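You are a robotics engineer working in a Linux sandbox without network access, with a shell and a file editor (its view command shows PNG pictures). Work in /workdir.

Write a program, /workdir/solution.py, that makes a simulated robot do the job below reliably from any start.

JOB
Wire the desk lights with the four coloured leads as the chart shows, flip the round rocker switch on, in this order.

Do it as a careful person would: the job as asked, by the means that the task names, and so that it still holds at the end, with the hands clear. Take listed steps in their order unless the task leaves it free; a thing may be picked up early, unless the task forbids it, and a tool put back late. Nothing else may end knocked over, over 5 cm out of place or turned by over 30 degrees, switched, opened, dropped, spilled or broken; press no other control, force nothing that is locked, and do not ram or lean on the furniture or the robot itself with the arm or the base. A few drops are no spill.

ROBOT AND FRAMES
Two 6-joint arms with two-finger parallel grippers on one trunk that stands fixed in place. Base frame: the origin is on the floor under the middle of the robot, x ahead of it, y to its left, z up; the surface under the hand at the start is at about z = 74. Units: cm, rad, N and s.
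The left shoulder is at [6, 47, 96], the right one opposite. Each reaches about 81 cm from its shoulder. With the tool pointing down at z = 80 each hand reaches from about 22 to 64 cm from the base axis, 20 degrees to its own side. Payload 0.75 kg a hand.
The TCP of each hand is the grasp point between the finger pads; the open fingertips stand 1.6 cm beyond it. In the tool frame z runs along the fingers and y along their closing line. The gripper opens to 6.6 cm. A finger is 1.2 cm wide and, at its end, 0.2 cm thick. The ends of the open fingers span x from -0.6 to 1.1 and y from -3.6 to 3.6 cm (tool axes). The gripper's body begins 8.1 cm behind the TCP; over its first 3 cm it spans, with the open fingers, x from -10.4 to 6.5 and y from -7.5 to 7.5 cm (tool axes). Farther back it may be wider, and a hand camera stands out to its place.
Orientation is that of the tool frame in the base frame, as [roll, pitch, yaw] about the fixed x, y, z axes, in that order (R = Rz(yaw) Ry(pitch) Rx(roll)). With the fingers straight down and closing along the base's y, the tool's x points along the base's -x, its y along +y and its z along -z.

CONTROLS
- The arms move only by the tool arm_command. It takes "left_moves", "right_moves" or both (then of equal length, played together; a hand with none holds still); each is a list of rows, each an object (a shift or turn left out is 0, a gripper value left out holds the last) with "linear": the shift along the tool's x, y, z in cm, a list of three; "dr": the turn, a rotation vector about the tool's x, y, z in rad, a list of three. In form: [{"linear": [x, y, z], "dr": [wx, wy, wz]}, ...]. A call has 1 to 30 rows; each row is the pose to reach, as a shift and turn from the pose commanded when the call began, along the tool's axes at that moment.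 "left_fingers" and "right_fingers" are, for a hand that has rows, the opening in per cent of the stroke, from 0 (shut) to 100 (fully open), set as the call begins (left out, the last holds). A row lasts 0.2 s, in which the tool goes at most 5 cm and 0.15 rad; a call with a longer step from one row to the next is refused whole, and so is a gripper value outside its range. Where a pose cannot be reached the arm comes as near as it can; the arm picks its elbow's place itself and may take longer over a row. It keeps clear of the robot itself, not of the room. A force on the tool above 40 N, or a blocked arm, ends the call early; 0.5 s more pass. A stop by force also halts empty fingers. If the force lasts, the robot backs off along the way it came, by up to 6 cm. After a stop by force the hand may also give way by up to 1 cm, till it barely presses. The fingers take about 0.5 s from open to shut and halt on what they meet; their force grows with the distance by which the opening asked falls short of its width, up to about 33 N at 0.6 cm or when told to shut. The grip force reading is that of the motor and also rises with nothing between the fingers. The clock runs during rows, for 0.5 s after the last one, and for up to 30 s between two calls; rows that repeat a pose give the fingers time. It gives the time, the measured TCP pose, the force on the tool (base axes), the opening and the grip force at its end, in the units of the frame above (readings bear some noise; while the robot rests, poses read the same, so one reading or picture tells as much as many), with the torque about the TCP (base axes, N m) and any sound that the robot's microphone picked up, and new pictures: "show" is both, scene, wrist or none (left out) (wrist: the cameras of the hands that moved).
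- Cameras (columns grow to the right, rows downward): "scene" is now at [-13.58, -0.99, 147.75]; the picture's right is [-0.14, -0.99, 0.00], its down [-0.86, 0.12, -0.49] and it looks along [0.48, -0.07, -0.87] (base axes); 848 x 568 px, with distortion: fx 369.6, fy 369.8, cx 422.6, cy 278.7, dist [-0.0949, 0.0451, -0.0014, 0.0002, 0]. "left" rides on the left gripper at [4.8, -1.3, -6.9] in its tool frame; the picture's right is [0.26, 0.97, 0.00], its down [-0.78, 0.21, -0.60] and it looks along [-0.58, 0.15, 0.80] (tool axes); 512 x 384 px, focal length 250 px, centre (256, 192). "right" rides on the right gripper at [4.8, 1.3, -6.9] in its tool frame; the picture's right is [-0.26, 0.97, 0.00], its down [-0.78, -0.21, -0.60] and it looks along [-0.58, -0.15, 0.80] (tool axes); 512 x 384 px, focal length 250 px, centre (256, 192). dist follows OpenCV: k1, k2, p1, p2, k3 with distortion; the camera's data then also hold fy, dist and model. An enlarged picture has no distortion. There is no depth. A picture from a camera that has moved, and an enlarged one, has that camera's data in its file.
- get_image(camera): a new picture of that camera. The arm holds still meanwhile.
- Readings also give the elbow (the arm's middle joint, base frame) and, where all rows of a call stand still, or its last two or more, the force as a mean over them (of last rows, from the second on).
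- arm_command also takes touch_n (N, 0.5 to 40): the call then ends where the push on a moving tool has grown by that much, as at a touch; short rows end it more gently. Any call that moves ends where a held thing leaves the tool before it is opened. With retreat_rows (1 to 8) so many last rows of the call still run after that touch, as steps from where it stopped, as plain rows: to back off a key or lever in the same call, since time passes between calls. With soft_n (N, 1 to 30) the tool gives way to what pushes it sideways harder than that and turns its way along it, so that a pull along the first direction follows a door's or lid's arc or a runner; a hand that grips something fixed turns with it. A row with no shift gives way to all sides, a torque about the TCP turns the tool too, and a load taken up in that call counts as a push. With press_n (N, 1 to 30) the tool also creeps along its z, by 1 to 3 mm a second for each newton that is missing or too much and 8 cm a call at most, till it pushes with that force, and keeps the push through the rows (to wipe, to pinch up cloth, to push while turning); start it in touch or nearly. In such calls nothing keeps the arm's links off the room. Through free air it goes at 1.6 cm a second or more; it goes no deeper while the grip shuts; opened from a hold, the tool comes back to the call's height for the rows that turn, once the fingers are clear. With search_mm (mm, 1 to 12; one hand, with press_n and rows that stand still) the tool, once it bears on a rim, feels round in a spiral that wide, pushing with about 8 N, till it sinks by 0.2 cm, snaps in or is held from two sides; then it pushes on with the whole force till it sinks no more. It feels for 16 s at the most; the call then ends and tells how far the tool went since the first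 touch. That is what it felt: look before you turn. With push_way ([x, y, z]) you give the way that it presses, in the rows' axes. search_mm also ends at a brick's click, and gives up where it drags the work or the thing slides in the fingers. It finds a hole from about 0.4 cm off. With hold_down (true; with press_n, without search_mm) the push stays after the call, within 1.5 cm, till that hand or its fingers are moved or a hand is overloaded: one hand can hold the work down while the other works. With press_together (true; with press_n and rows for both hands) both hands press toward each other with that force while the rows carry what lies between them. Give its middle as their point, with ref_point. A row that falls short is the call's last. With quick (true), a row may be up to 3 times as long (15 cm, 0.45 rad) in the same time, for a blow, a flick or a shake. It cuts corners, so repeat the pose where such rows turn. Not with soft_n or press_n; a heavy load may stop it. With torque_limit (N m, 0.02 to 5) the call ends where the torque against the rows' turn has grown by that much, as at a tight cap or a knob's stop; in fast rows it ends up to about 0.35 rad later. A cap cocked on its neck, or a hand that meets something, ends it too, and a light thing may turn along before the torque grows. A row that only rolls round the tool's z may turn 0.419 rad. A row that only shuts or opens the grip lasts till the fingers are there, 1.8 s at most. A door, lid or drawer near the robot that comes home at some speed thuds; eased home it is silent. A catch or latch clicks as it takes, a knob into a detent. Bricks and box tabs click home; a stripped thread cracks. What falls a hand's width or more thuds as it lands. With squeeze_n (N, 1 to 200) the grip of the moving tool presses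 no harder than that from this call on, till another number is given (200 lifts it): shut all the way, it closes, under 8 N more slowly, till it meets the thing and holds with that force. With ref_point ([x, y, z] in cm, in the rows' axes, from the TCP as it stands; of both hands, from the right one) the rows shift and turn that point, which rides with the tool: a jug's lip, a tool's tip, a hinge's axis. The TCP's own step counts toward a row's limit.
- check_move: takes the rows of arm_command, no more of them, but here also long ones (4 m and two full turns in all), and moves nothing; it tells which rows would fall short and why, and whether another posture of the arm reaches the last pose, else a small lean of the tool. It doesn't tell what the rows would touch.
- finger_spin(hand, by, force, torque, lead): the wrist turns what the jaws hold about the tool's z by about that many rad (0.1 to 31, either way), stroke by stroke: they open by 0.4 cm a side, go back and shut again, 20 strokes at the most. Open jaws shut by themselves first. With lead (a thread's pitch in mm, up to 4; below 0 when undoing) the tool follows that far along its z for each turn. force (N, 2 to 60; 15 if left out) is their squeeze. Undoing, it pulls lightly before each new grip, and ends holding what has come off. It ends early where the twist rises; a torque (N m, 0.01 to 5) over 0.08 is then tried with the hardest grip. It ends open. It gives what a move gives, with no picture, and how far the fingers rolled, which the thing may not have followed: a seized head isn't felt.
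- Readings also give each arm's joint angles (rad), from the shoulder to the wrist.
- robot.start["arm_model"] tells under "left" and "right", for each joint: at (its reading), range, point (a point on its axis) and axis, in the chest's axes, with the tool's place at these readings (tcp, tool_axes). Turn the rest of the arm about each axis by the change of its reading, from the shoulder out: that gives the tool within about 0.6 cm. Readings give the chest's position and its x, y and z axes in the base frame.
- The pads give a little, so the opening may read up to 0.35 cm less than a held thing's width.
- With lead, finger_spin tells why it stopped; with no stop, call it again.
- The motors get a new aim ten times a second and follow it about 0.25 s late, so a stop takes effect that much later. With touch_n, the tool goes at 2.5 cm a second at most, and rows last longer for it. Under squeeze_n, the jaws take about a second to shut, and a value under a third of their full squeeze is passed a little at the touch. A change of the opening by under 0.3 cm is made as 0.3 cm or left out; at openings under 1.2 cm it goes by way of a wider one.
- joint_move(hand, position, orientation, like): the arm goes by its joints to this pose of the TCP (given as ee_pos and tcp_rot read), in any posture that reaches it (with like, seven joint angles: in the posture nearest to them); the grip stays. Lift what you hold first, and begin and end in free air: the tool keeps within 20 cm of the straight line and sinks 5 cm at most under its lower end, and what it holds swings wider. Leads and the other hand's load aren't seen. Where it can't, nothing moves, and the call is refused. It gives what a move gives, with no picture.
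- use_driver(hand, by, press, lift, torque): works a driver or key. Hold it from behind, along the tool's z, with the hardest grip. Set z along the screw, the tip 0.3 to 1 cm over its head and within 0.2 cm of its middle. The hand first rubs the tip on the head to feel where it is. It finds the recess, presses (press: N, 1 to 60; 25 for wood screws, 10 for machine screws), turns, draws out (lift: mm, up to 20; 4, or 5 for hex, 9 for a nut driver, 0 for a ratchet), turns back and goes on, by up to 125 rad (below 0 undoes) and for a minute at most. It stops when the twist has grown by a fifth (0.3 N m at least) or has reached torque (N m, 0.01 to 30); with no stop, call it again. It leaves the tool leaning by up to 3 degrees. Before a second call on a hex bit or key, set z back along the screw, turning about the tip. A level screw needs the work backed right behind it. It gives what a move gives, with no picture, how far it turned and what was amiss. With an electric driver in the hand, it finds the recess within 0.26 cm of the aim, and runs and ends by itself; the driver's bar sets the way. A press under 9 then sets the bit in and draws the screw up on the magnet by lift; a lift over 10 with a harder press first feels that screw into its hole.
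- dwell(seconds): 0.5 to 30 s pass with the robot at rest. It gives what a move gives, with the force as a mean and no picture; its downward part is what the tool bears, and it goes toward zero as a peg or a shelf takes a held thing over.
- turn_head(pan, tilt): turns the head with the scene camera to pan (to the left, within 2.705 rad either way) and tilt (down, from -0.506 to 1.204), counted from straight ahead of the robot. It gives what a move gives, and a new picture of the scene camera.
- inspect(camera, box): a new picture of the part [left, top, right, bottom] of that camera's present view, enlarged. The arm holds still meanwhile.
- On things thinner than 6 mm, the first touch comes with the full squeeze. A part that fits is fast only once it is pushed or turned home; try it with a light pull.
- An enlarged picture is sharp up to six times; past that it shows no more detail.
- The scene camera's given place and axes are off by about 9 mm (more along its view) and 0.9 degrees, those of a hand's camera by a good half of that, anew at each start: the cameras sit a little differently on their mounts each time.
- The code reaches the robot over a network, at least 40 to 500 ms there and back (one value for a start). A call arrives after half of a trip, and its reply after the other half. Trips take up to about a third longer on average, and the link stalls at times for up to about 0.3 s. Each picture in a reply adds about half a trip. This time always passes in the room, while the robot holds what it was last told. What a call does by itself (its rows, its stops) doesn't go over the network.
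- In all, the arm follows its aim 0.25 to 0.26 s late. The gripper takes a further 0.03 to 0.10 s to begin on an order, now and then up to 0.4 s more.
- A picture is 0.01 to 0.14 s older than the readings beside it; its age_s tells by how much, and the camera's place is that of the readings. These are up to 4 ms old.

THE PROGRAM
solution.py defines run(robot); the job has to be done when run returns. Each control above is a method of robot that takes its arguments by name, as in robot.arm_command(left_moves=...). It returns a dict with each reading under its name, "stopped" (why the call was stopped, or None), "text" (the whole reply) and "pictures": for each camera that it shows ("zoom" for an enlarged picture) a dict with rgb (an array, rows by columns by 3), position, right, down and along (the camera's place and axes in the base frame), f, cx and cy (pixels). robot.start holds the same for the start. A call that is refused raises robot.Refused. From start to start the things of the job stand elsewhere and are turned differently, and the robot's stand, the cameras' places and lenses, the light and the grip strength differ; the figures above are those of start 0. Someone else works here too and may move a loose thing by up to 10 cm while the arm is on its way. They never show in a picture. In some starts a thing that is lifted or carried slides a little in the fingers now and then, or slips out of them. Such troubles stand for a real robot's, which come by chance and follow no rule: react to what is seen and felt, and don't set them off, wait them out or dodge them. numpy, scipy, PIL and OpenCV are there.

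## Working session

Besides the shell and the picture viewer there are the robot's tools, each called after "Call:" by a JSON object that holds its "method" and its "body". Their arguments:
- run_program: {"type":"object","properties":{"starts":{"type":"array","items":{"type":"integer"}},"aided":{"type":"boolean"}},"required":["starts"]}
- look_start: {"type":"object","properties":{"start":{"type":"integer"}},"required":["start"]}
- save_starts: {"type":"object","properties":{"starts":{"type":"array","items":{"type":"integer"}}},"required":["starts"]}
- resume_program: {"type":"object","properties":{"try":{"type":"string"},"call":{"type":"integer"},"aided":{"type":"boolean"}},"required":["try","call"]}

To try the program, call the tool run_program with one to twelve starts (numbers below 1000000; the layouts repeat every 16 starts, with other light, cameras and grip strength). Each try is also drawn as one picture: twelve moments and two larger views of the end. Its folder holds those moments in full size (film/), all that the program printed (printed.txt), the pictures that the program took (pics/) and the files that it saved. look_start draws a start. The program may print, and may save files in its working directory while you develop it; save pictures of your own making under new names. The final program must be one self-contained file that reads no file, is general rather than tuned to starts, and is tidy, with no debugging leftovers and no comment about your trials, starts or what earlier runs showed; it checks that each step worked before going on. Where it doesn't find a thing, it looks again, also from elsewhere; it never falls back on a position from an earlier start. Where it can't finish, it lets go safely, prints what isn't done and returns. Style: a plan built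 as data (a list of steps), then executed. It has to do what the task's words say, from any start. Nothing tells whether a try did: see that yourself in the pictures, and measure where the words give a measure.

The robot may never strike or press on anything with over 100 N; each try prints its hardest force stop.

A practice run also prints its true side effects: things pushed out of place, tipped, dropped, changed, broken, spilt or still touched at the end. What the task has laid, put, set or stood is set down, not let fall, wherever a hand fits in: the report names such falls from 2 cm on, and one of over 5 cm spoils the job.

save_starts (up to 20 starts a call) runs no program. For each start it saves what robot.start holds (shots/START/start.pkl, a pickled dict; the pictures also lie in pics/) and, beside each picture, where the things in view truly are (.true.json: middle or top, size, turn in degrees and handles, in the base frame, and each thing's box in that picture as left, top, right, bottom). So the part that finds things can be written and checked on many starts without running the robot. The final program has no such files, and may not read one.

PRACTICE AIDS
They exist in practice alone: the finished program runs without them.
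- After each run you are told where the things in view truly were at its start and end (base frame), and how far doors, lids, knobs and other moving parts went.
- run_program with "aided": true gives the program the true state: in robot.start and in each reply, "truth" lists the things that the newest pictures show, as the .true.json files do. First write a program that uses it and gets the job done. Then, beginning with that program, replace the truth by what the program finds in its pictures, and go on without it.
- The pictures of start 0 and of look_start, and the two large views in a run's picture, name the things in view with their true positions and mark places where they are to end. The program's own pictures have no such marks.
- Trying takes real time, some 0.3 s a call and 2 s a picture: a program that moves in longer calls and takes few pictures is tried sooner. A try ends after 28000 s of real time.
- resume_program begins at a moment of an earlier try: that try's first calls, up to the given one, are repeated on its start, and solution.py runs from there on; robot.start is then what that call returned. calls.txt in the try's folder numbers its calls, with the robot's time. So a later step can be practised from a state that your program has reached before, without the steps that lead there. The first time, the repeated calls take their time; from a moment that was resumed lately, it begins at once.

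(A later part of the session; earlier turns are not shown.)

```bash
cd /workdir && ls && ls tmp src && cat build.sh && cat src/a_head.py src/b_view.py src/c_arm.py
```

```text
build.sh
pics
runs
shots
solution.py
src
start0
tmp
src:
a_head.py
b_view.py
c_arm.py
d_calib.py
e_socket.py
f_plug.py
g_panel.py
h_desk.py
i_job.py
j_plan.py

tmp:
ba.py
ba_004_start0.pkl
ba_004_start9.pkl
base.py
cal006.pkl
cal_006_start0.pkl
cal_006_start11.pkl
cal_006_start14.pkl
cal_006_start2.pkl
cal_006_start5.pkl
cal_006_start9.pkl
cal_007_start0.pkl
cal_009_start0.pkl
col.py
dev.py
exp_cross.py
fing.py
fit1.py
geo.py
geo_004_start0.pkl
geo_004_start9.pkl
hy.py
initial.pkl
kin.py
lib.py
m.py
m0.png
m1.png
m2.png
m3.png
mont.py
nz.py
o.png
o2.png
o23.png
o28.png
o30.png
sim.py
sl.sh
src_v1
src_v2
st.py
strip.py
t1.py
t10.py
t11.py
t12.py
t13.py
t14.py
t15.py
t2.py
t3.py
t4.py
t5.py
t6.py
t7.py
t8.py
t9.py
tm.py
trace.py
x1.py
x2.py
x3.py
x4.py
#!/bin/bash
# build.sh [extra files appended]
cd /workdir; cat src/[a-z]_*.py "$@" > solution.py; python3 -m py_compile solution.py && rm -rf __pycache__; wc -l solution.py
"""Wire the desk lights as the chart shows, then flip the rocker switch on.

Lengths are in cm and angles in rad.  A pose is the vector
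(x, y, z, yaw, pitch, roll): with all angles zero the fingers point down and
close along the base's y; pitch swings the fingertips ahead, roll swings them
to the left.
"""
import itertools
import math
from dataclasses import dataclass
from functools import partial

import cv2
import numpy as np
from scipy import sparse
from scipy.optimize import least_squares
from scipy.sparse.csgraph import connected_components
from scipy.sparse.linalg import spsolve
from scipy.spatial import KDTree
from scipy.spatial.transform import Rotation

rad = math.radians
AHEAD, LEFT, UP = np.eye(3)
DOWN = np.diag([-1.0, 1.0, -1.0])

# The robot.
SHOULDER = np.array([6.0, 47.0, 96.0])
UPPER_ARM = np.array([5.955, 0.0, 30.0])
FOREARM, HAND = 30.0, 19.97
STROKE, SPAN = 6.6, 77.0                        # the gripper's, and the arm's from its shoulder
FINGER_CORNER = np.array([0.76, 3.33, 1.6])    # outermost tip corner of an open finger
FINGER_HULL = np.array([[0.8, -0.03, 1.75], [-0.7, -0.03, 1.75], [0.8, 0.3, 1.75], [-0.7, 0.3, 1.75],
                        [1.1, -0.03, -3], [-1, -0.03, -3], [2, 3, -3], [-1, 3, -3]])
BODY_HULL = np.array([[6.5, 2.5, -8.1], [6.5, -2.5, -8.1], [0, 7.5, -8.1], [0, -7.5, -8.1], [0, 0, 0]])
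PLATE_EDGE = 18.8                               # low down, the gripper's body has to stay ahead of this x
GRAVITY_SAG = np.array([0, -10, -7, 0, 0, 0]) / 1000
LEANING_SAG = np.array([0, -16, 0, 0, 0, 0]) / 1000     # times the sine of the upper arm's lean
FRICTION_LAG = np.array([2, 15, 5, 2, 2, 2]) / 1000

# The parts.
DESK_GUESS = 74.0
PLUG_LENGTH, PLUG_WIDTH, PLUG_ROUNDING, BARREL, RELIEF = 2.84, 1.4, 0.29, 0.95, 0.9
LEAD_LENGTH = 55.0                              # from the middle of one plug to the tip of the other
SOCKET_COUNT, SOCKET_HEIGHT = 8, 2.35
BOX_HEIGHT, ROCKER_RADIUS = 4.6, 1.25
HUES = {"red": (3, 14, 0.38), "yellow": (47.5, 7, 0.5),     # hue, tolerance, least saturation
        "green": (133, 30, 0.26), "blue": (222, 25, 0.33)}

# The handling.
HOVER, CARRY = 5.0, 4.2                         # heights over a grasp on the desk
GRASP_OPENING = 2.4
LOOP_LIMIT = 22.0                               # the least x at which a cable is laid
HOME_GAP = 0.3                                  # a plug that seems to stand out by less is right in
PITCHES = np.radians([20, 15, 25, 10, 30, 5, 35])
ROLLS = np.radians([0, 8, 15, 21, 27])

# The looking.
CLOSE_SPAN, WIDE_SPAN = 38.0, 105.0             # widths of the scene camera's enlarged pictures
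CALIBRATION_POSES = [       # distance from the boxes, height over the desk, yaw and pitch in degrees
    (10, 8, -15, 22), (14, 16, -30, 30), (8, 14, 0, 5), (9, 6, -10, 25), (16, 12, 15, 30),
    (8, 11, -25, 10), (11, 6, 10, 25), (14, 18, 20, 15), (12, 9, -20, 28), (17, 12, 5, 12)]
SURVEY_SPOTS = [            # distance from the boxes and y, from the likeliest places on
    [(11, 30), (11, 0), (11, -30)], [(32, 27), (32, 0), (32, -27)], [(11, 56), (11, -56), (32, 52), (32, -52)]]


class Trouble(Exception):
    """A step did not work out."""


def unit(v):
    return v / np.linalg.norm(v, axis=-1, keepdims=True)


def wrap(angle):
    return (angle + math.pi) % (2 * math.pi) - math.pi


def rot_x(a):
    c, s = math.cos(a), math.sin(a)
    return np.array([[1, 0, 0], [0, c, -s], [0, s, c]])


def rot_y(a):
    c, s = math.cos(a), math.sin(a)
    return np.array([[c, 0, s], [0, 1, 0], [-s, 0, c]])


def rot_z(a):
    c, s = math.cos(a), math.sin(a)
    return np.array([[c, -s, 0], [s, c, 0], [0, 0, 1]])


def turn(vector):
    return Rotation.from_rotvec(vector).as_matrix()


def turn_vector(matrix):
    return Rotation.from_matrix(matrix).as_rotvec()


def axes_of(pose):
    return rot_z(pose[3]) @ rot_x(pose[5]) @ rot_y(-pose[4]) @ DOWN


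def shifted(pose, shift):
    return pose + np.r_[shift, 0, 0, 0]


# --------------------------------------------------------------------------- pictures

class View:
    """A picture without distortion and the place of its camera."""

    def __init__(self, picture, camera, joints=None):
        self.rgb, self.camera, self.joints = picture["rgb"], camera, joints
        self.f = picture["f"]
        self.centre = np.array([picture["cx"], picture["cy"]]) - 0.5
        self.place = np.array(picture["position"], float)
        self.axes = Rotation.from_matrix(
            np.array([picture["right"], picture["down"], picture["along"]]).T).as_matrix()
        self.told = (self.place, self.axes)
        self.grey = cv2.cvtColor(self.rgb, cv2.COLOR_RGB2GRAY)
        self.masks = {}                                 # where each lead's colour shows
        self.hidden = np.zeros(self.grey.shape, bool)   # where a finger is in the way

    def project(self, points):
        local = (np.asarray(points) - self.place) @ self.axes
        return local[..., :2] / np.maximum(local[..., 2:], 0.1) * self.f + self.centre

    def ray(self, pixels):
        flat = (np.asarray(pixels, float) - self.centre) / self.f
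        return unit(np.concatenate([flat, np.ones_like(flat[..., :1])], -1) @ self.axes.T)

    def on_plane(self, pixels, point, normal=UP):
        rays = self.ray(pixels)
        return self.place + rays * ((point - self.place) @ normal / (rays @ normal))[..., None]

    def middle(self, point):
        """What the picture's middle shows of the level plane through a point."""
        return self.on_plane(np.array(self.grey.shape[::-1]) / 2, point)

    def scale(self, point):
        """Pixels to the centimetre at a point."""
        return self.f / ((point - self.place) @ self.axes[:, 2])

    def shows(self, points, margin=0):
        pixels = self.project(points)
        return np.all((pixels >= margin) & (pixels < np.array(self.grey.shape[::-1]) - 1 - margin), -1)

    def region(self, points):
        """The pixels covered by the hull of some points."""
        return fill_hull(np.zeros_like(self.grey), self.project(points), 1) > 0

    def flatten(self, image, grid, outside=0):
        """Samples an image of this view at a grid of points."""
        pixels = self.project(grid).astype(np.float32)
        return cv2.remap(image, pixels[..., 0], pixels[..., 1], cv2.INTER_LINEAR, borderValue=outside)


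def plane_grid(middle, across, along, half_sizes, step):
    a, b = (np.arange(-round(h / step), round(h / step) + 1) * step for h in half_sizes)
    return middle + a[None, :, None] * across + b[:, None, None] * along


def disc(radius):
    size = 2 * max(1, round(radius)) + 1
    return cv2.getStructuringElement(cv2.MORPH_ELLIPSE, (size, size))


def fill_hull(image, corners, value):
    hull = cv2.convexHull(np.round(np.clip(corners, -1e4, 1e4) * 8).astype(np.int32))
    return cv2.fillConvexPoly(image, hull, value, shift=3)


def meet(places, rays):
    """The point nearest to several lines of sight."""
    across = np.eye(3) - rays[:, :, None] * rays[:, None, :]
    return np.linalg.solve(across.sum(0) + 1e-9 * np.eye(3), np.einsum("nij,nj->i", across, places))


def colour_cast(views):
    """The tint that a camera gives to grey things."""
    pixels = np.concatenate([v.rgb[::4, ::4].reshape(-1, 3) for v in views]).astype(np.float32)
    level = pixels.mean(1)
    grey = (np.ptp(pixels, axis=1) < 0.35 * level) & (level > 60) & (level < 190)
    return np.median(pixels[grey] / level[grey, None], 0).astype(np.float32)


def colour_masks(view, cast):
    image = cv2.GaussianBlur(view.rgb.astype(np.float32), (0, 0), 0.8) / cast
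    hue, saturation, value = cv2.split(cv2.cvtColor(image, cv2.COLOR_RGB2HSV))
    chroma, masks = saturation * value, {}
    for name, (middle, spread, least) in HUES.items():
        mask = (np.abs((hue - middle + 180) % 360 - 180) < spread) & (saturation > least) & (chroma > 16)
        masks[name] = mask & (chroma > 0.27 * np.percentile(chroma[mask], 85)) if mask.any() else mask
    return masks


# --------------------------------------------------------------------------- arms

class Arm:
    """One arm, moved by true poses: its joint and camera errors are taken off."""

    def __init__(self, robot, name):
        self.robot, self.name = robot, name
        self.side = 1 if name == "left" else -1
        self.shoulder = SHOULDER * [1, self.side, 1]
        self.errors = np.zeros(12)      # six joint offsets, the camera's shift and turn
        self.reply = robot.start
        self.commanded = self.reading()
        self.trim = np.zeros(6)         # what the joints need beyond their usual sag and lag
        self.lag = np.zeros(6)          # the way each joint last went
        self.aim = self.pose()
        view = View(robot.start["pictures"][name], name)
        place, axes = self.reading()
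        self.mount = (axes.T @ (view.place - place), axes.T @ view.axes)

    def forward(self, q):
        upper = rot_z(q[0]) @ rot_y(q[1])
        lower = upper @ rot_y(q[2])
        axes = lower @ rot_z(q[3]) @ rot_y(q[4]) @ rot_z(q[5])
        return self.shoulder + upper @ UPPER_ARM + FOREARM * lower[:, 2] + HAND * axes[:, 2], axes

    def inverse(self, place, axes):
        wrist = place - HAND * axes[:, 2] - self.shoulder
        upper, crook = np.linalg.norm(UPPER_ARM), math.atan2(UPPER_ARM[0], UPPER_ARM[2])
        span = min(np.linalg.norm(wrist), upper + FOREARM - 1e-6)
        swing = math.atan2(wrist[1], wrist[0])
        lean = (math.atan2(math.hypot(wrist[0], wrist[1]), wrist[2]) - crook
                - math.acos((upper ** 2 + span ** 2 - FOREARM ** 2) / (2 * upper * span)))
        bend = crook + math.acos((span ** 2 - upper ** 2 - FOREARM ** 2) / (2 * upper * FOREARM))
        m = (rot_z(swing) @ rot_y(lean + bend)).T @ axes
        return np.array([swing, lean, bend, math.atan2(m[1, 2], m[0, 2]),
                         math.acos(np.clip(m[2, 2], -1, 1)), math.atan2(m[2, 1], -m[2, 0])])

    def joints_for(self, pose):
        return self.inverse(pose[:3], axes_of(pose)) - self.errors[:6]

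    def reaches(self, pose, spare=0.0):
        q = self.joints_for(pose)
        return (q[1] < 1.17 - spare and 0.45 + 2 * spare < q[2] < 2.75 and 0.2 + 2 * spare < q[4] < 2.05
                and abs(q[3]) < 2.0 and abs(q[5]) < 2.85 and plate_clearance(pose) > 20 * spare)

    def bearing(self, point):
        return math.atan2(point[1] - self.shoulder[1], point[0] - self.shoulder[0])

    def spans(self, point):
        return np.linalg.norm(point - self.shoulder) < SPAN

    def within_reach(self, point):
        """A point high over the desk, moved toward the shoulder if it is too far from it."""
        while not self.spans(point):
            point = point + 0.5 * unit((self.shoulder - point) * [1, 1, 0])
        return point

    def aloft(self, point, low):
        """The pose at a point that is easiest on the wrist; nearing the height of a low pose, it turns into that."""
        poses = [np.r_[point, self.bearing(point), pitch, 0] for pitch in np.radians(range(0, 125, 3))]
        pose = min(poses, key=lambda p: abs(self.joints_for(p)[4] - 0.7) + 9 * (not self.reaches(p)))
        share = np.clip((point[2] - low[2] - np.array([0, 4, 0])) / [14, 22, 14], 0, 1)
        return np.r_[point, low[3:] + share * (pose[3:] - low[3:])]

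    def reading(self):
        return (np.array(self.reply[f"{self.name}_ee_pos"], float),
                Rotation.from_euler("xyz", self.reply[f"{self.name}_tcp_rot"]).as_matrix())

    def joints(self):
        angles = np.delete(self.reply[f"{self.name}_joint angles"], 2)      # the third joint is never used
        return angles * np.where([1, 0, 0, 1, 0, 1], -self.side, 1)

    def tool(self):
        return self.forward(self.joints() + self.errors[:6])

    def as_pose(self, place, axes):
        yaw, roll, pitch = Rotation.from_matrix(axes @ DOWN).as_euler("ZXY")
        middle = -self.side * rad(50)
        return np.r_[place, middle + wrap(yaw - middle), -pitch, roll]

    def pose(self):
        return self.as_pose(*self.tool())

    def width(self):
        return self.reply[f"{self.name}_grip_width"]

    def camera(self, joints, errors=None):
        errors = self.errors if errors is None else errors
        place, axes = self.forward(joints + errors[:6])
        return place + axes @ (self.mount[0] + errors[6:9]), axes @ turn(errors[9:]) @ self.mount[1]

    def look(self, at=None, zoom=1.0):
        """A picture from this hand, enlarged round a point if one is given."""
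        if at is None:
            picture = self.robot.get_image(camera=self.name)["pictures"][self.name]
        else:
            plain = self.robot.start["pictures"][self.name]
            view = View(plain, self.name)
            view.place, view.axes = self.camera(self.joints())
            box = zoom_box(view.project(at), view.grey.shape, zoom)
            picture = self.robot.inspect(camera=self.name, box=box)["pictures"]["zoom"]
        view = View(picture, self.name, self.joints())
        view.place, view.axes = self.camera(view.joints)
        place, axes = self.tool()
        for side in (-self.side, self.side)[:1 if self.width() < 2 else 2]:
            view.hidden |= view.region(place + finger_hull(self.width(), side) @ axes.T)
        return view

    def command(self, rows, **options):
        """One call of the arm; tells whether it ran to its end."""
        self.reply = self.robot.arm_command(**{f"{self.name}_moves": rows}, **options)
        if self.reply["stopped"]:
            self.commanded, self.aim = self.reading(), self.pose()
        return not self.reply["stopped"]

    def send(self, joint_rows, opening=None):
        """Plays rows of joint aims."""
        options = {} if opening is None else {f"{self.name}_fingers": 100 * opening / STROKE}
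        for first in range(0, len(joint_rows), 30):
            place, axes = self.commanded
            targets = [self.forward(q) for q in joint_rows[first:first + 30]]
            rows = [{"linear": (axes.T @ (p - place)).tolist(), "dr": turn_vector(axes.T @ a).tolist()}
                    for p, a in targets]
            if not self.command(rows, **options):
                raise Trouble(self.reply["stopped"])
            self.commanded = targets[-1]

    def eased(self, pose):
        """A pose near the given one that the arm reaches."""
        pose = pose.copy()
        for _ in range(40):
            if self.reaches(pose, -0.03):
                break
            if plate_clearance(pose) < -0.5:
                pose[0] += 0.4
            elif self.joints_for(pose)[4] < 0.2:
                pose[4:] *= 0.93
            else:
                pose[:2] += 0.4 * unit(self.shoulder[:2] - pose[:2])
        return pose

    def move(self, *poses, step=3.0, opening=None):
        """Goes through poses in straight lines, leading each joint by its friction lag."""
        path = []
        for start, end in zip((self.aim,) + poses, poses):
            count = math.ceil(max(np.linalg.norm(end[:3] - start[:3]) / step,
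                                  np.linalg.norm(end[3:] - start[3:]) / 0.09, 1))
            path += [start + (end - start) * (i + 1) / count for i in range(count)]
        if len(path) > 2:
            path[-1:] = [0.3 * path[-2] + 0.7 * path[-1], path[-1]]
        path = [self.eased(pose) for pose in path]
        rows, last = [], self.joints_for(self.aim)
        for pose in path:
            q = self.joints_for(pose)
            moving = np.abs(q - last) > 0.002
            self.lag[moving] = np.sign(q - last)[moving]
            last = np.where(moving, q, last)
            rows.append(q + GRAVITY_SAG + math.sin(q[1]) * LEANING_SAG + self.lag * FRICTION_LAG + self.trim)
        self.aim = path[-1]
        self.send(self.spaced(rows), opening)

    def spaced(self, rows):
        """Puts in more rows where a step would be too long."""
        result, last = [], self.inverse(*self.commanded)
        for q in rows:
            (p0, a0), (p1, a1) = self.forward(last), self.forward(q)
            count = math.ceil(max(np.linalg.norm(p1 - p0) / 4.2,
                                  np.linalg.norm(turn_vector(a0.T @ a1)) / 0.13, 1))
            result += [last + wrap(q - last) * (i + 1) / count for i in range(count)]
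            last = q
        return result

    def creep(self, *poses):
        """Goes on in short steps, making up each time for half of what the joints were short."""
        for pose in poses:
            self.trim = np.clip(self.trim + 0.5 * wrap(self.joints_for(self.aim) - self.joints()), -0.04, 0.04)
            self.move(pose, step=0.8)

    def miss(self):
        return self.aim[:3] - self.tool()[0]

    def grip(self, opening):
        self.command([{}] * 3, **{f"{self.name}_fingers": 100 * opening / STROKE})

    def press(self, way, force, rows, **options):
        """Advances along a direction till the tool pushes with a force; returns what was heard."""
        self.command(rows, press_n=force, push_way=(self.tool()[1].T @ way).tolist(), **options)
        self.commanded, self.aim = self.reading(), self.pose()
        return self.reply.get("heard") or ""

    def sunk(self):
        """How far the tool went after the first touch of the last search."""
        return np.array(self.reply.get(f"the {self.name} tool went since the first touch", np.zeros(3)), float)

    def anchor(self):
        """Makes the commanded pose a known one; only for a hand in free air."""
        place, axes = self.commanded
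        self.reply = self.robot.joint_move(
            hand=self.name, position=place.tolist(),
            orientation=Rotation.from_matrix(axes).as_euler("xyz").tolist(),
            like=self.reply[f"{self.name}_joint angles"])

    def park(self):
        """Goes up and out of the scene camera's view, with the fingers open."""
        rest = np.array([30, 43 * self.side, 98, 0, 0, 0], float)
        if np.linalg.norm(self.aim - rest) > 0.01:
            self.move(shifted(self.aim, max(0, 86 - self.aim[2]) * UP))
            self.trim[:] = 0
            self.move(rest, step=4.0, opening=STROKE)
            self.anchor()


def finger_hull(opening, side):
    return (FINGER_HULL + LEFT * opening / 2) * [1, side, 1]


def plate_clearance(pose):
    return pose[0] + (BODY_HULL @ axes_of(pose)[0]).min() - PLATE_EDGE + 3 * max(0, pose[2] - 86)


def zoom_box(pixel, shape, zoom):
    size = np.array(shape[::-1]) / zoom
    corner = np.clip(pixel - size / 2, 0, np.array(shape[::-1]) - size)
    return [int(v) for v in np.r_[corner, corner + size].round()]


class Head:
    """The scene camera, with the error of its mount taken off."""

    def __init__(self, robot):
        self.robot = robot
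        self.errors = np.zeros(6)
        self.plain = None

    def face(self, pan, tilt):
        self.plain = self.robot.turn_head(pan=pan, tilt=tilt)["pictures"]["scene"]

    def camera(self, told, errors=None):
        errors = self.errors if errors is None else errors
        return told[0] + told[1] @ errors[:3], told[1] @ turn(errors[3:])

    def look(self, at, span):
        """An enlarged picture that shows a span of some centimetres round a point."""
        view = View(self.plain, "scene")
        view.place, view.axes = self.camera(view.told)
        zoom = max(1.0, view.grey.shape[1] / (span * view.scale(at)))
        offset = view.project(at) - view.centre
        bulge = 1 + self.plain.get("dist", [0])[0] * (offset @ offset) / view.f ** 2
        box = zoom_box(view.centre + offset * bulge, view.grey.shape, zoom)
        view = View(self.robot.inspect(camera="scene", box=box)["pictures"]["zoom"], "scene")
        view.place, view.axes = self.camera(view.told)
        return view
```

```bash
cd /workdir && cat src/i_job.py
```

```text
# --------------------------------------------------------------------------- the job

class Job:
    """Moves the leads and works the switch."""

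    def __init__(self, robot):
        self.robot = robot
        self.arms = [Arm(robot, "left"), Arm(robot, "right")]
        self.desk = Desk(self.arms, Head(robot))
        self.order = []     # the colours in the order in which they are wired
        self.held = {}      # for each hand that holds one, the plug in the tool's frame
        self.fumbles = 0    # how often in a row the handling of a plug has failed
        self.unlit = None   # a view of the lamps from before the switch was touched

    # ----------------------------------------------------------------------- planning

    def choose_order(self, attempt):
        """Orders the leads so that few loose plugs, least of all those with far to go, get a lead laid over them."""
        loose = self.desk.survey(list(HUES)).loose
        if {plug.colour for plug in loose} != set(HUES):
            raise Trouble("a lead is not in sight")
        spans = {colour: self.desk.sockets[self.desk.ends(colour), 1] for colour in HUES}

        def covered(order):
            return sum(20 + abs(plug.place[1] - spans[later].mean())
                       for first, later in itertools.combinations(order, 2) for plug in loose
                       if plug.colour == later and spans[first][1] - 4 < plug.place[1] < spans[first][0] + 4)

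        self.order = min(itertools.permutations(HUES), key=covered)

    def grasp(self, arm, plug, pitch, lift=0.0):
        """The pose that has a lying plug's middle between the fingertips."""
        height = 0.1 + lift + 1.6 * math.cos(pitch) + 0.6 * abs(math.sin(pitch))
        place = plug.place - (height - PLUG_WIDTH / 2) * math.tan(pitch) * rot_z(plug.heading)[:, 0]
        place[2] = self.desk.level(place) + height
        return arm.as_pose(place, axes_of([0, 0, 0, plug.heading, pitch, 0]))

    def can_pick(self, arm, plug, pitch, spare=0.04):
        """Whether a grasp is within reach and keeps the fingers off the boxes."""
        pose = self.grasp(arm, plug, pitch)
        fingers = pose[:3] + np.r_[finger_hull(GRASP_OPENING, 1), finger_hull(GRASP_OPENING, -1)] @ axes_of(pose).T
        return (self.desk.room(fingers).min() > 0.3 and arm.reaches(pose, spare)
                and arm.reaches(shifted(pose, HOVER * UP), spare))

    def way_to_pick(self, plug, ways=None):
        """The first of some (arm, pitch) pairs that can take a plug up, or None."""
        if ways is None:
            ways = [(arm, pitch) for pitch in np.r_[PITCHES, 0, -0.2, -0.4] for arm in self.arms]
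        return next(((arm, pitch) for arm, pitch in ways if self.can_pick(arm, plug, pitch)), None)

    def roll_for(self, arm, socket, held, spare=0.07):
        """The least roll about the socket's axis with which an arm gets a held plug there, or None."""
        for roll in -arm.side * ROLLS:
            if all(arm.reaches(carrying(arm, held, self.desk.seated(socket, gap, roll)), spare) for gap in (-0.5, 4)):
                return roll
        return None

    def ways_in(self, socket):
        """The (arm, pitch) pairs that can serve a socket, the most upright first."""
        ways = [(abs(roll) + 0.02 * rank, arm, pitch) for arm in self.arms for rank, pitch in enumerate(PITCHES)
                if (roll := self.roll_for(arm, socket, usual_hold(pitch))) is not None and abs(roll) < rad(18)]
        if not ways:
            raise Trouble(f"socket {socket + 1} is out of reach")
        return [(arm, pitch) for _, arm, pitch in sorted(ways, key=lambda way: way[0])]

    def free_spot(self, socket, clutter, cost, allowed):
        """A clear place from which a plug can be taken to a socket, even if it comes to lie a little off."""
        ways, tree = self.ways_in(socket), KDTree(clutter[:, :2])
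        shoulder = ways[0][0].shoulder
        spots = [self.desk.lying(self.desk.colours[socket], back, y)
                 for back in np.arange(8, 25, 1.5) for y in np.arange(-48, 49, 1.5)]
        spots = [spot for spot in spots if np.linalg.norm((spot.place - shoulder)[:2]) < 60]
        spots.sort(key=lambda spot: cost(spot) - min(3.5, tree.query([spot.point(t)[:2] for t in (-2, 0, 2)])[0].min()))
        for margin in (3, 1.5, 0):
            for spot in spots:
                strays = [Plug(spot.colour, spot.place + margin * way, rot_z(heading))
                          for way, heading in ((unit((spot.place - shoulder) * [1, 1, 0]), 0.6),
                                               (unit((spot.place - shoulder) * [1, 1, 0]), -0.6), (-AHEAD, 0))]
                if allowed(spot) and all(self.way_to_pick(stray, ways) for stray in strays):
                    return spot
        raise Trouble("no clear place was found for the plug")

    # ----------------------------------------------------------------------- taking and carrying plugs

    def descend(self, arm, pose, back=0.0):
        """Brings the part-open fingers down to a grasp, landing some way behind it, and shuts them."""
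        axes = axes_of(pose)
        landing = shifted(pose, -back * rot_z(pose[3])[:, 0])
        arm.move(shifted(landing, -3.6 * axes[:, 2]), opening=GRASP_OPENING)
        arm.creep(*(shifted(landing, -height * axes[:, 2]) for height in (2.6, 1.7, 0)))
        if back:
            arm.move(pose, step=0.6)
        if arm.miss()[2] < -0.15:
            arm.creep(pose)
        arm.grip(0)

    def pick(self, arm, plug, pitch):
        """Takes a plug up from the desk, after a close look at it."""
        hover = shifted(self.grasp(arm, plug, pitch), HOVER * UP)
        arm.move(shifted(hover, 5 * UP), hover, step=4.0, opening=STROKE)
        view = self.desk.paint(arm.look(plug.point(-0.7), 1.7))
        near = [p for p in plugs_in_view(view, plug.colour, self.desk.level(plug.place) + PLUG_WIDTH / 2,
                                         lambda point: np.linalg.norm(point - plug.place) < 4)
                if np.linalg.norm(p.place - plug.place) < 1.5 and p.fit > 0.35]
        if not near:
            raise Trouble(f"the {plug.colour} plug is not where it was seen")
        plug = refine_plug(max(near, key=lambda p: p.fit + 0.1 * p.axes[:, 0] @ plug.axes[:, 0]),
                           [view], (0.4, 0.4, 0.03, 0.05, 0.03, 0.2))
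        if plug.fit < 0.8 or not self.can_pick(arm, plug, pitch, -0.02):
            raise Trouble(f"the {plug.colour} plug does not lie as it seemed")
        back, covered = landing_for(view, plug, self.fumbles // 2 % 3)
        along = rot_z(plug.heading)[:, 0]
        pose = self.grasp(arm, plug, pitch, 0.35 * (self.fumbles % 2))
        if back < 0.7:
            pose, back = shifted(pose, -back * along), 0
        self.descend(arm, pose, back)
        if not PLUG_WIDTH - 0.3 < arm.width() < PLUG_WIDTH + 0.05:
            self.let_go(arm)
            raise Trouble(f"the fingers did not close on the {plug.colour} plug alone")
        place, axes = arm.tool()
        self.held[arm] = Plug(plug.colour, axes.T @ (plug.place - place) * [1, 0, 1], usual_hold(arm.pose()[4]).axes)
        if covered:
            arm.move(shifted(pose, 0.3 * UP), shifted(pose, 0.3 * UP - 4 * along), step=1.0)
        arm.move(shifted(arm.aim, CARRY * UP), step=1.5)
        self.check_hold(arm)

    def check_hold(self, arm):
        if arm.width() < PLUG_WIDTH / 2:
            raise Trouble(f"the {self.held[arm].colour} plug slipped out")

    def standoff(self, pose):
        """A pose moved to carrying height and away from the boxes and what is plugged into them."""
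        rise = self.desk.level(pose) + 1.8 + CARRY - pose[2]
        return shifted(pose, rise * UP - max(0, 9 - self.desk.room(pose[:3])) * self.desk.inward)

    def carry(self, arm, pose):
        """Brings the held plug over to just above a pose."""
        end = self.standoff(pose)
        arm.move(self.standoff(arm.aim), end, shifted(pose, max(0, end[2] - 2 - pose[2]) * UP), step=2.5)
        self.check_hold(arm)

    def hoist(self, arm, over, tail, pose):
        """Lifts the held lead clear of the others, then lays it in a loop from its far plug's place to a pose."""
        start, end = arm.aim, self.standoff(pose)
        top = self.desk.level(tail) + LEAD_LENGTH + 5
        peak, drop = (arm.within_reach(np.r_[point[:2], top]) for point in (over, tail))
        arm.move(*(arm.aloft(point, start) for point in np.linspace(start[:3], peak, 16)[1:]), step=2.5)
        self.check_hold(arm)
        arm.move(*(arm.aloft(point, start) for point in np.linspace(peak, drop, 5)), step=1.5)
        self.check_hold(arm)
        arm.move(*(arm.aloft(point, end) for point in laying_path(drop - 2 * UP, end[:3])), step=2.0)
        self.check_hold(arm)

    def lay_down(self, arm, spot):
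        """Sets the held plug on the desk."""
        pose = carrying(arm, self.held[arm], spot)
        pose[2] = max(pose[2], self.grasp(arm, spot, pose[4])[2] - 0.05)
        self.carry(arm, pose)
        arm.creep(shifted(pose, 0.9 * UP), pose)
        self.let_go(arm)

    def let_go(self, arm):
        arm.grip(GRASP_OPENING)
        self.held.pop(arm, None)
        arm.move(shifted(arm.aim, -3 * axes_of(arm.aim)[:, 2]), step=1.0)

    def tug(self, colour, survey):
        """Draws a plug that can't be taken, or isn't seen, into the open by its cable."""
        own = survey.cables[colour][self.desk.room(survey.cables[colour]) > 4]
        if not len(own):
            raise Trouble(f"the {colour} lead is not in sight")
        source = survey.loose[0].place if survey.loose else own[own[:, 0].argmin()]
        tethers = self.desk.sockets[list(survey.gaps)]
        for stretch in cable_stretches(colour, own, survey.others(colour), source):
            if way := self.way_to_pick(stretch):
                arm, pitch = way
                pose = self.grasp(arm, stretch, pitch)
                goals = [shifted(pose, 9 * rot_z(angle)[:, 0] + UP) for angle in np.radians(range(0, 360, 20))]
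                goals = [goal for goal in goals if self.desk.room(goal[:3]) > 7 and arm.reaches(goal) and all(
                    np.linalg.norm(goal[:3] - t) < max(25, np.linalg.norm(pose[:3] - t)) for t in tethers)]
                if goals:
                    break
        else:
            raise Trouble(f"the {colour} lead is out of reach")
        goal = max(goals, key=lambda g: np.linalg.norm(g[:3] - source) - 0.4 * abs(self.desk.room(g[:3]) - 12))
        arm.move(shifted(pose, 10 * UP), shifted(pose, HOVER * UP), step=4.0)
        self.descend(arm, pose)
        arm.move(shifted(pose, UP), goal, shifted(goal, -0.8 * UP), step=1.2)
        self.let_go(arm)

    # ----------------------------------------------------------------------- plugging in

    def measure_hold(self, arm):
        """Looks how the plug sits between the fingers now."""
        held = self.held[arm]
        place, axes = arm.tool()
        view = self.desk.paint(arm.look(place + axes @ held.place, 2.4))
        fits = []
        for ahead, tilt in ((0, 0), (0.5, 0), (-0.5, 0), (0, 0.3), (0, -0.3)):
            guess = Plug(held.colour, place + axes @ held.point(ahead), axes @ held.axes @ rot_y(tilt))
            fits.append(refine_plug(guess, [view], (0.3, 0.05, 0.15, 0.015, 0.15, 0.015)))
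            if fits[-1].fit > 0.96:
                break
        plug = max(fits, key=lambda p: p.fit)
        if plug.fit < 0.85:
            raise Trouble(f"the {held.colour} plug sits askew in the fingers")
        tilt = turn_vector((axes @ held.axes).T @ plug.axes)[1]
        self.held[arm] = Plug(held.colour, axes.T @ (plug.place - place) * [1, 0, 1], held.axes @ rot_y(tilt))

    def inserting(self, arm, socket, gap):
        """The pose that has the held plug on a socket's axis, a gap away from the box."""
        roll = self.roll_for(arm, socket, self.held[arm], 0.0)
        if roll is None:
            raise Trouble("the socket is out of reach with this hold")
        return carrying(arm, self.held[arm], self.desk.seated(socket, gap, roll))

    def line_up(self, arm, socket):
        """Brings the plug's tip before the hole, going only forward so that the joints' friction stays the same."""
        for _ in range(3):
            arm.move(self.inserting(arm, socket, 3), step=1.0)
            self.measure_hold(arm)
            arm.creep(*(self.inserting(arm, socket, BARREL + gap) for gap in (1.5, 1.05, 0.65, 0.3)))
            if np.linalg.norm(np.cross(arm.miss(), self.desk.inward)) < 0.15:
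                break

    def work_in(self, arm, socket):
        """Pushes a plug that binds on into its socket, setting it straight and rocking it about its tip."""
        held = self.held[arm]
        askew = turn_vector(arm.tool()[1].T @ axes_of(self.inserting(arm, socket, 0)))
        rows = [{"dr": (min(1.5, 0.3 * k) * askew + 0.04 * held.axes @ [0, math.cos(k), math.sin(k)]).tolist()}
                for k in range(1, 20)]
        return arm.press(self.desk.inward, 25, rows, ref_point=held.point(PLUG_LENGTH / 2).tolist())

    def insert(self, arm, socket):
        """Feels the held plug into a socket and pushes it in till it snaps."""
        self.carry(arm, self.inserting(arm, socket, 4))
        for width in (4, 5, 7):
            self.line_up(arm, socket)
            sound = arm.press(self.desk.inward, 22, [{}] * 5, search_mm=width)
            if "snap" not in sound and arm.sunk() @ self.desk.inward > 0.14:
                sound = self.work_in(arm, socket)
            if "snap" in sound:
                self.let_go(arm)
                return
            self.check_hold(arm)
            arm.move(shifted(arm.aim, -1.5 * self.desk.inward), step=0.5)
        raise Trouble("the plug did not snap in")

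    def push_home(self, socket, gap):
        """Takes a plug that is only part way in and pushes it on."""
        arm, pitch = self.ways_in(socket)[0]
        held = usual_hold(pitch)
        pose = carrying(arm, held, self.desk.seated(socket, gap, self.roll_for(arm, socket, held)))
        arm.move(shifted(pose, 9 * UP - 3 * self.desk.inward), step=4.0)
        self.descend(arm, pose)
        self.held[arm] = Plug(self.desk.colours[socket], held.place, held.axes)
        self.work_in(arm, socket)
        self.let_go(arm)

    def lay_out(self, colour, survey):
        """Lifts a loose lead out from among the others and lays it before its sockets.

        The held plug goes straight into one of them if the same hand reaches that."""
        others, ends = survey.others(colour), self.desk.ends(colour)
        tree, choices = KDTree(others), []
        for plug in filter(self.way_to_pick, survey.loose):
            direct = [(ways.index(way), way, socket) for socket in ends
                      if (way := self.way_to_pick(plug, ways := self.ways_in(socket)))]
            rank, way, socket = min(direct, key=lambda d: d[0], default=(20, self.way_to_pick(plug), None))
            crowding = len(tree.query_ball_point(plug.place, 2.2))
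            choices.append((0.3 * rank + 0.15 * crowding - 20 * plug.fit, plug, way, socket))
        _, plug, (arm, pitch), socket = sorted(choices, key=lambda c: c[0])[self.fumbles // 2 % len(choices)]
        if socket is None:
            far = min(ends, key=lambda s: abs(self.desk.sockets[s, 1] - plug.place[1]))
            end = plug.place
        else:
            far, end = sum(ends) - socket, self.desk.sockets[socket]
        side = np.sign(self.desk.sockets[far, 1] - end[1])

        def cost(spot):
            span = side * (spot.place[1] - end[1])
            return (0.06 * np.linalg.norm(spot.place - self.desk.seated(far, 8).place)
                    + 0.15 * max(0, 22 - span) + 0.25 * max(0, span - 32))

        tail = self.free_spot(far, others, cost, lambda spot: arm.spans(spot.place + (LEAD_LENGTH + 5) * UP))
        self.pick(arm, plug, pitch)
        self.hoist(arm, np.maximum(survey.cables[colour].mean(0), [30, -np.inf, 0]), tail.point(2),
                   carrying(arm, self.held[arm], plug) if socket is None else self.inserting(arm, socket, 4))
        if socket is None:
            self.lay_down(arm, plug)
        else:
            self.insert(arm, socket)

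    def finish(self, socket, survey):
        """Takes a lead's second plug to its socket, or to where the hand that serves the socket gets it."""
        plug = survey.loose[0]
        if way := self.way_to_pick(plug, self.ways_in(socket)):
            self.pick(way[0], plug, way[1])
            self.insert(way[0], socket)
            return
        arm, pitch = self.way_to_pick(plug)
        own = survey.cables[plug.colour]
        clutter = np.r_[survey.others(plug.colour), own[np.linalg.norm(own - plug.place, axis=1) > 8]]
        tether = self.desk.seated(next(iter(survey.gaps)), 4).place

        def cost(spot):
            return (0.02 * np.linalg.norm(spot.place - plug.place)
                    + 0.2 * max(0, np.linalg.norm(spot.point(-6) - tether) - 30))

        spot = self.free_spot(socket, clutter, cost, lambda spot: self.can_pick(arm, spot, pitch))
        self.pick(arm, plug, pitch)
        self.lay_down(arm, spot)

    def wire(self, colour, attempt):
        """Works on a lead till both of its plugs are seen to be right in."""
        for _ in range(6):
            survey = self.desk.survey([colour])
            empty = [socket for socket in self.desk.ends(colour) if socket not in survey.gaps]
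            proud = [socket for socket, gap in survey.gaps.items() if gap > HOME_GAP]
            if not empty and not proud:
                return
            try:
                if proud:
                    self.push_home(proud[0], survey.gaps[proud[0]])
                elif self.fumbles > 3 or not any(map(self.way_to_pick, survey.loose)):
                    self.fumbles = 0
                    self.tug(colour, survey)
                elif len(empty) == 2:
                    self.lay_out(colour, survey)
                else:
                    self.finish(empty[0], survey)
            except Trouble:
                self.fumbles += 1
                raise
            self.fumbles = 0
        raise Trouble("its plugs are still not in")

    def check_wiring(self, attempt):
        """Makes sure that every plug is still home."""
        gaps = self.desk.survey(list(HUES)).gaps
        for socket, colour in enumerate(self.desk.colours):
            if gaps.get(socket, math.inf) > HOME_GAP:
                self.wire(colour, attempt)
                raise Trouble(f"the plug of socket {socket + 1} was not right in")

    # ----------------------------------------------------------------------- the switch

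    def switch_on(self, attempt):
        """Presses the rocker's ON side with the shut fingers and sees that the lamps light."""
        desk = self.desk
        desk.clear_view()
        self.unlit = self.unlit or desk.head.look(desk.box_tops(), WIDE_SPAN)
        centre, on_side = desk.find_switch()
        arm = self.arms[int(centre[1] < 0)]
        angles = np.r_[arm.bearing(centre), rad(36), 0]

        def pose(height):
            tip = centre + 0.5 * on_side + height * UP
            return np.r_[tip - axes_of(np.r_[0, 0, 0, angles]) @ [0.6, 0, 1.6], angles]

        arm.move(shifted(pose(8), -3 * desk.inward), pose(4), step=4.0, opening=STROKE)
        if close := find_rocker(arm.look(centre, 1.5), centre, desk.inward, (3, 3)):
            centre = close[0]
        arm.grip(0)
        arm.creep(pose(3.2), pose(2.4), pose(1.7))
        arm.press(-UP, min(12 + 8 * attempt, 30), [{}] * 20)
        arm.move(pose(4), step=1.0)
        desk.clear_view()
        if lamps_lit(self.unlit, desk.head.look(desk.box_tops(), WIDE_SPAN), desk.box_tops(), desk.inward) < 2:
            raise Trouble("the lamps did not light up")

    # ----------------------------------------------------------------------- when something goes wrong

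    def recover(self):
        """Sets down what is held and takes the hands out of the way."""
        for arm in self.arms:
            for attempt in range(4):
                try:
                    if arm in self.held and arm.width() > PLUG_WIDTH / 2 and attempt < 2:
                        back = np.clip(self.desk.room(arm.aim[:3]), 10, 17)
                        self.lay_down(arm, self.desk.lying(self.held[arm].colour, back, arm.aim[1]))
                    elif arm in self.held:
                        self.let_go(arm)
                    arm.park()
                    break
                except (Trouble, self.robot.Refused) as trouble:
                    print(f"Clearing the {arm.name} hand: {trouble}")


def usual_hold(pitch):
    """A level plug in the frame of a hand that took it with some pitch."""
    return Plug("", np.array([0, 0, 1.1]), (rot_y(-pitch) @ DOWN).T)


def carrying(arm, held, goal):
    """The pose that puts a held plug at a goal."""
    axes = goal.axes @ held.axes.T
    return arm.as_pose(goal.place - axes @ held.place, axes)


def laying_path(top, end):
    """The hand's way down that lays a hanging lead in a loop, which bulges toward the robot."""
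    t = np.linspace(0, 1, 25)[:, None]
    room = (min(top[0], end[0]) - LOOP_LIMIT) / 0.75
    for size in range(6, 70, 2):
        back, aside = min(size, room) * AHEAD, max(0, size - room) * np.sign(top[1] - end[1]) * LEFT
        path = ((1 - t) ** 3 * top + 3 * (1 - t) ** 2 * t * (top - back + aside)
                + 3 * (1 - t) * t ** 2 * (end - back - aside) + t ** 3 * end)
        laid = np.r_[0, np.cumsum(np.linalg.norm(np.diff(path[:, :2], axis=0), axis=1))]
        if laid[-1] > top[2] - end[2]:
            break
    path[:, 2] = top[2] + (end[2] - top[2]) * laid / laid[-1]
    return path
```

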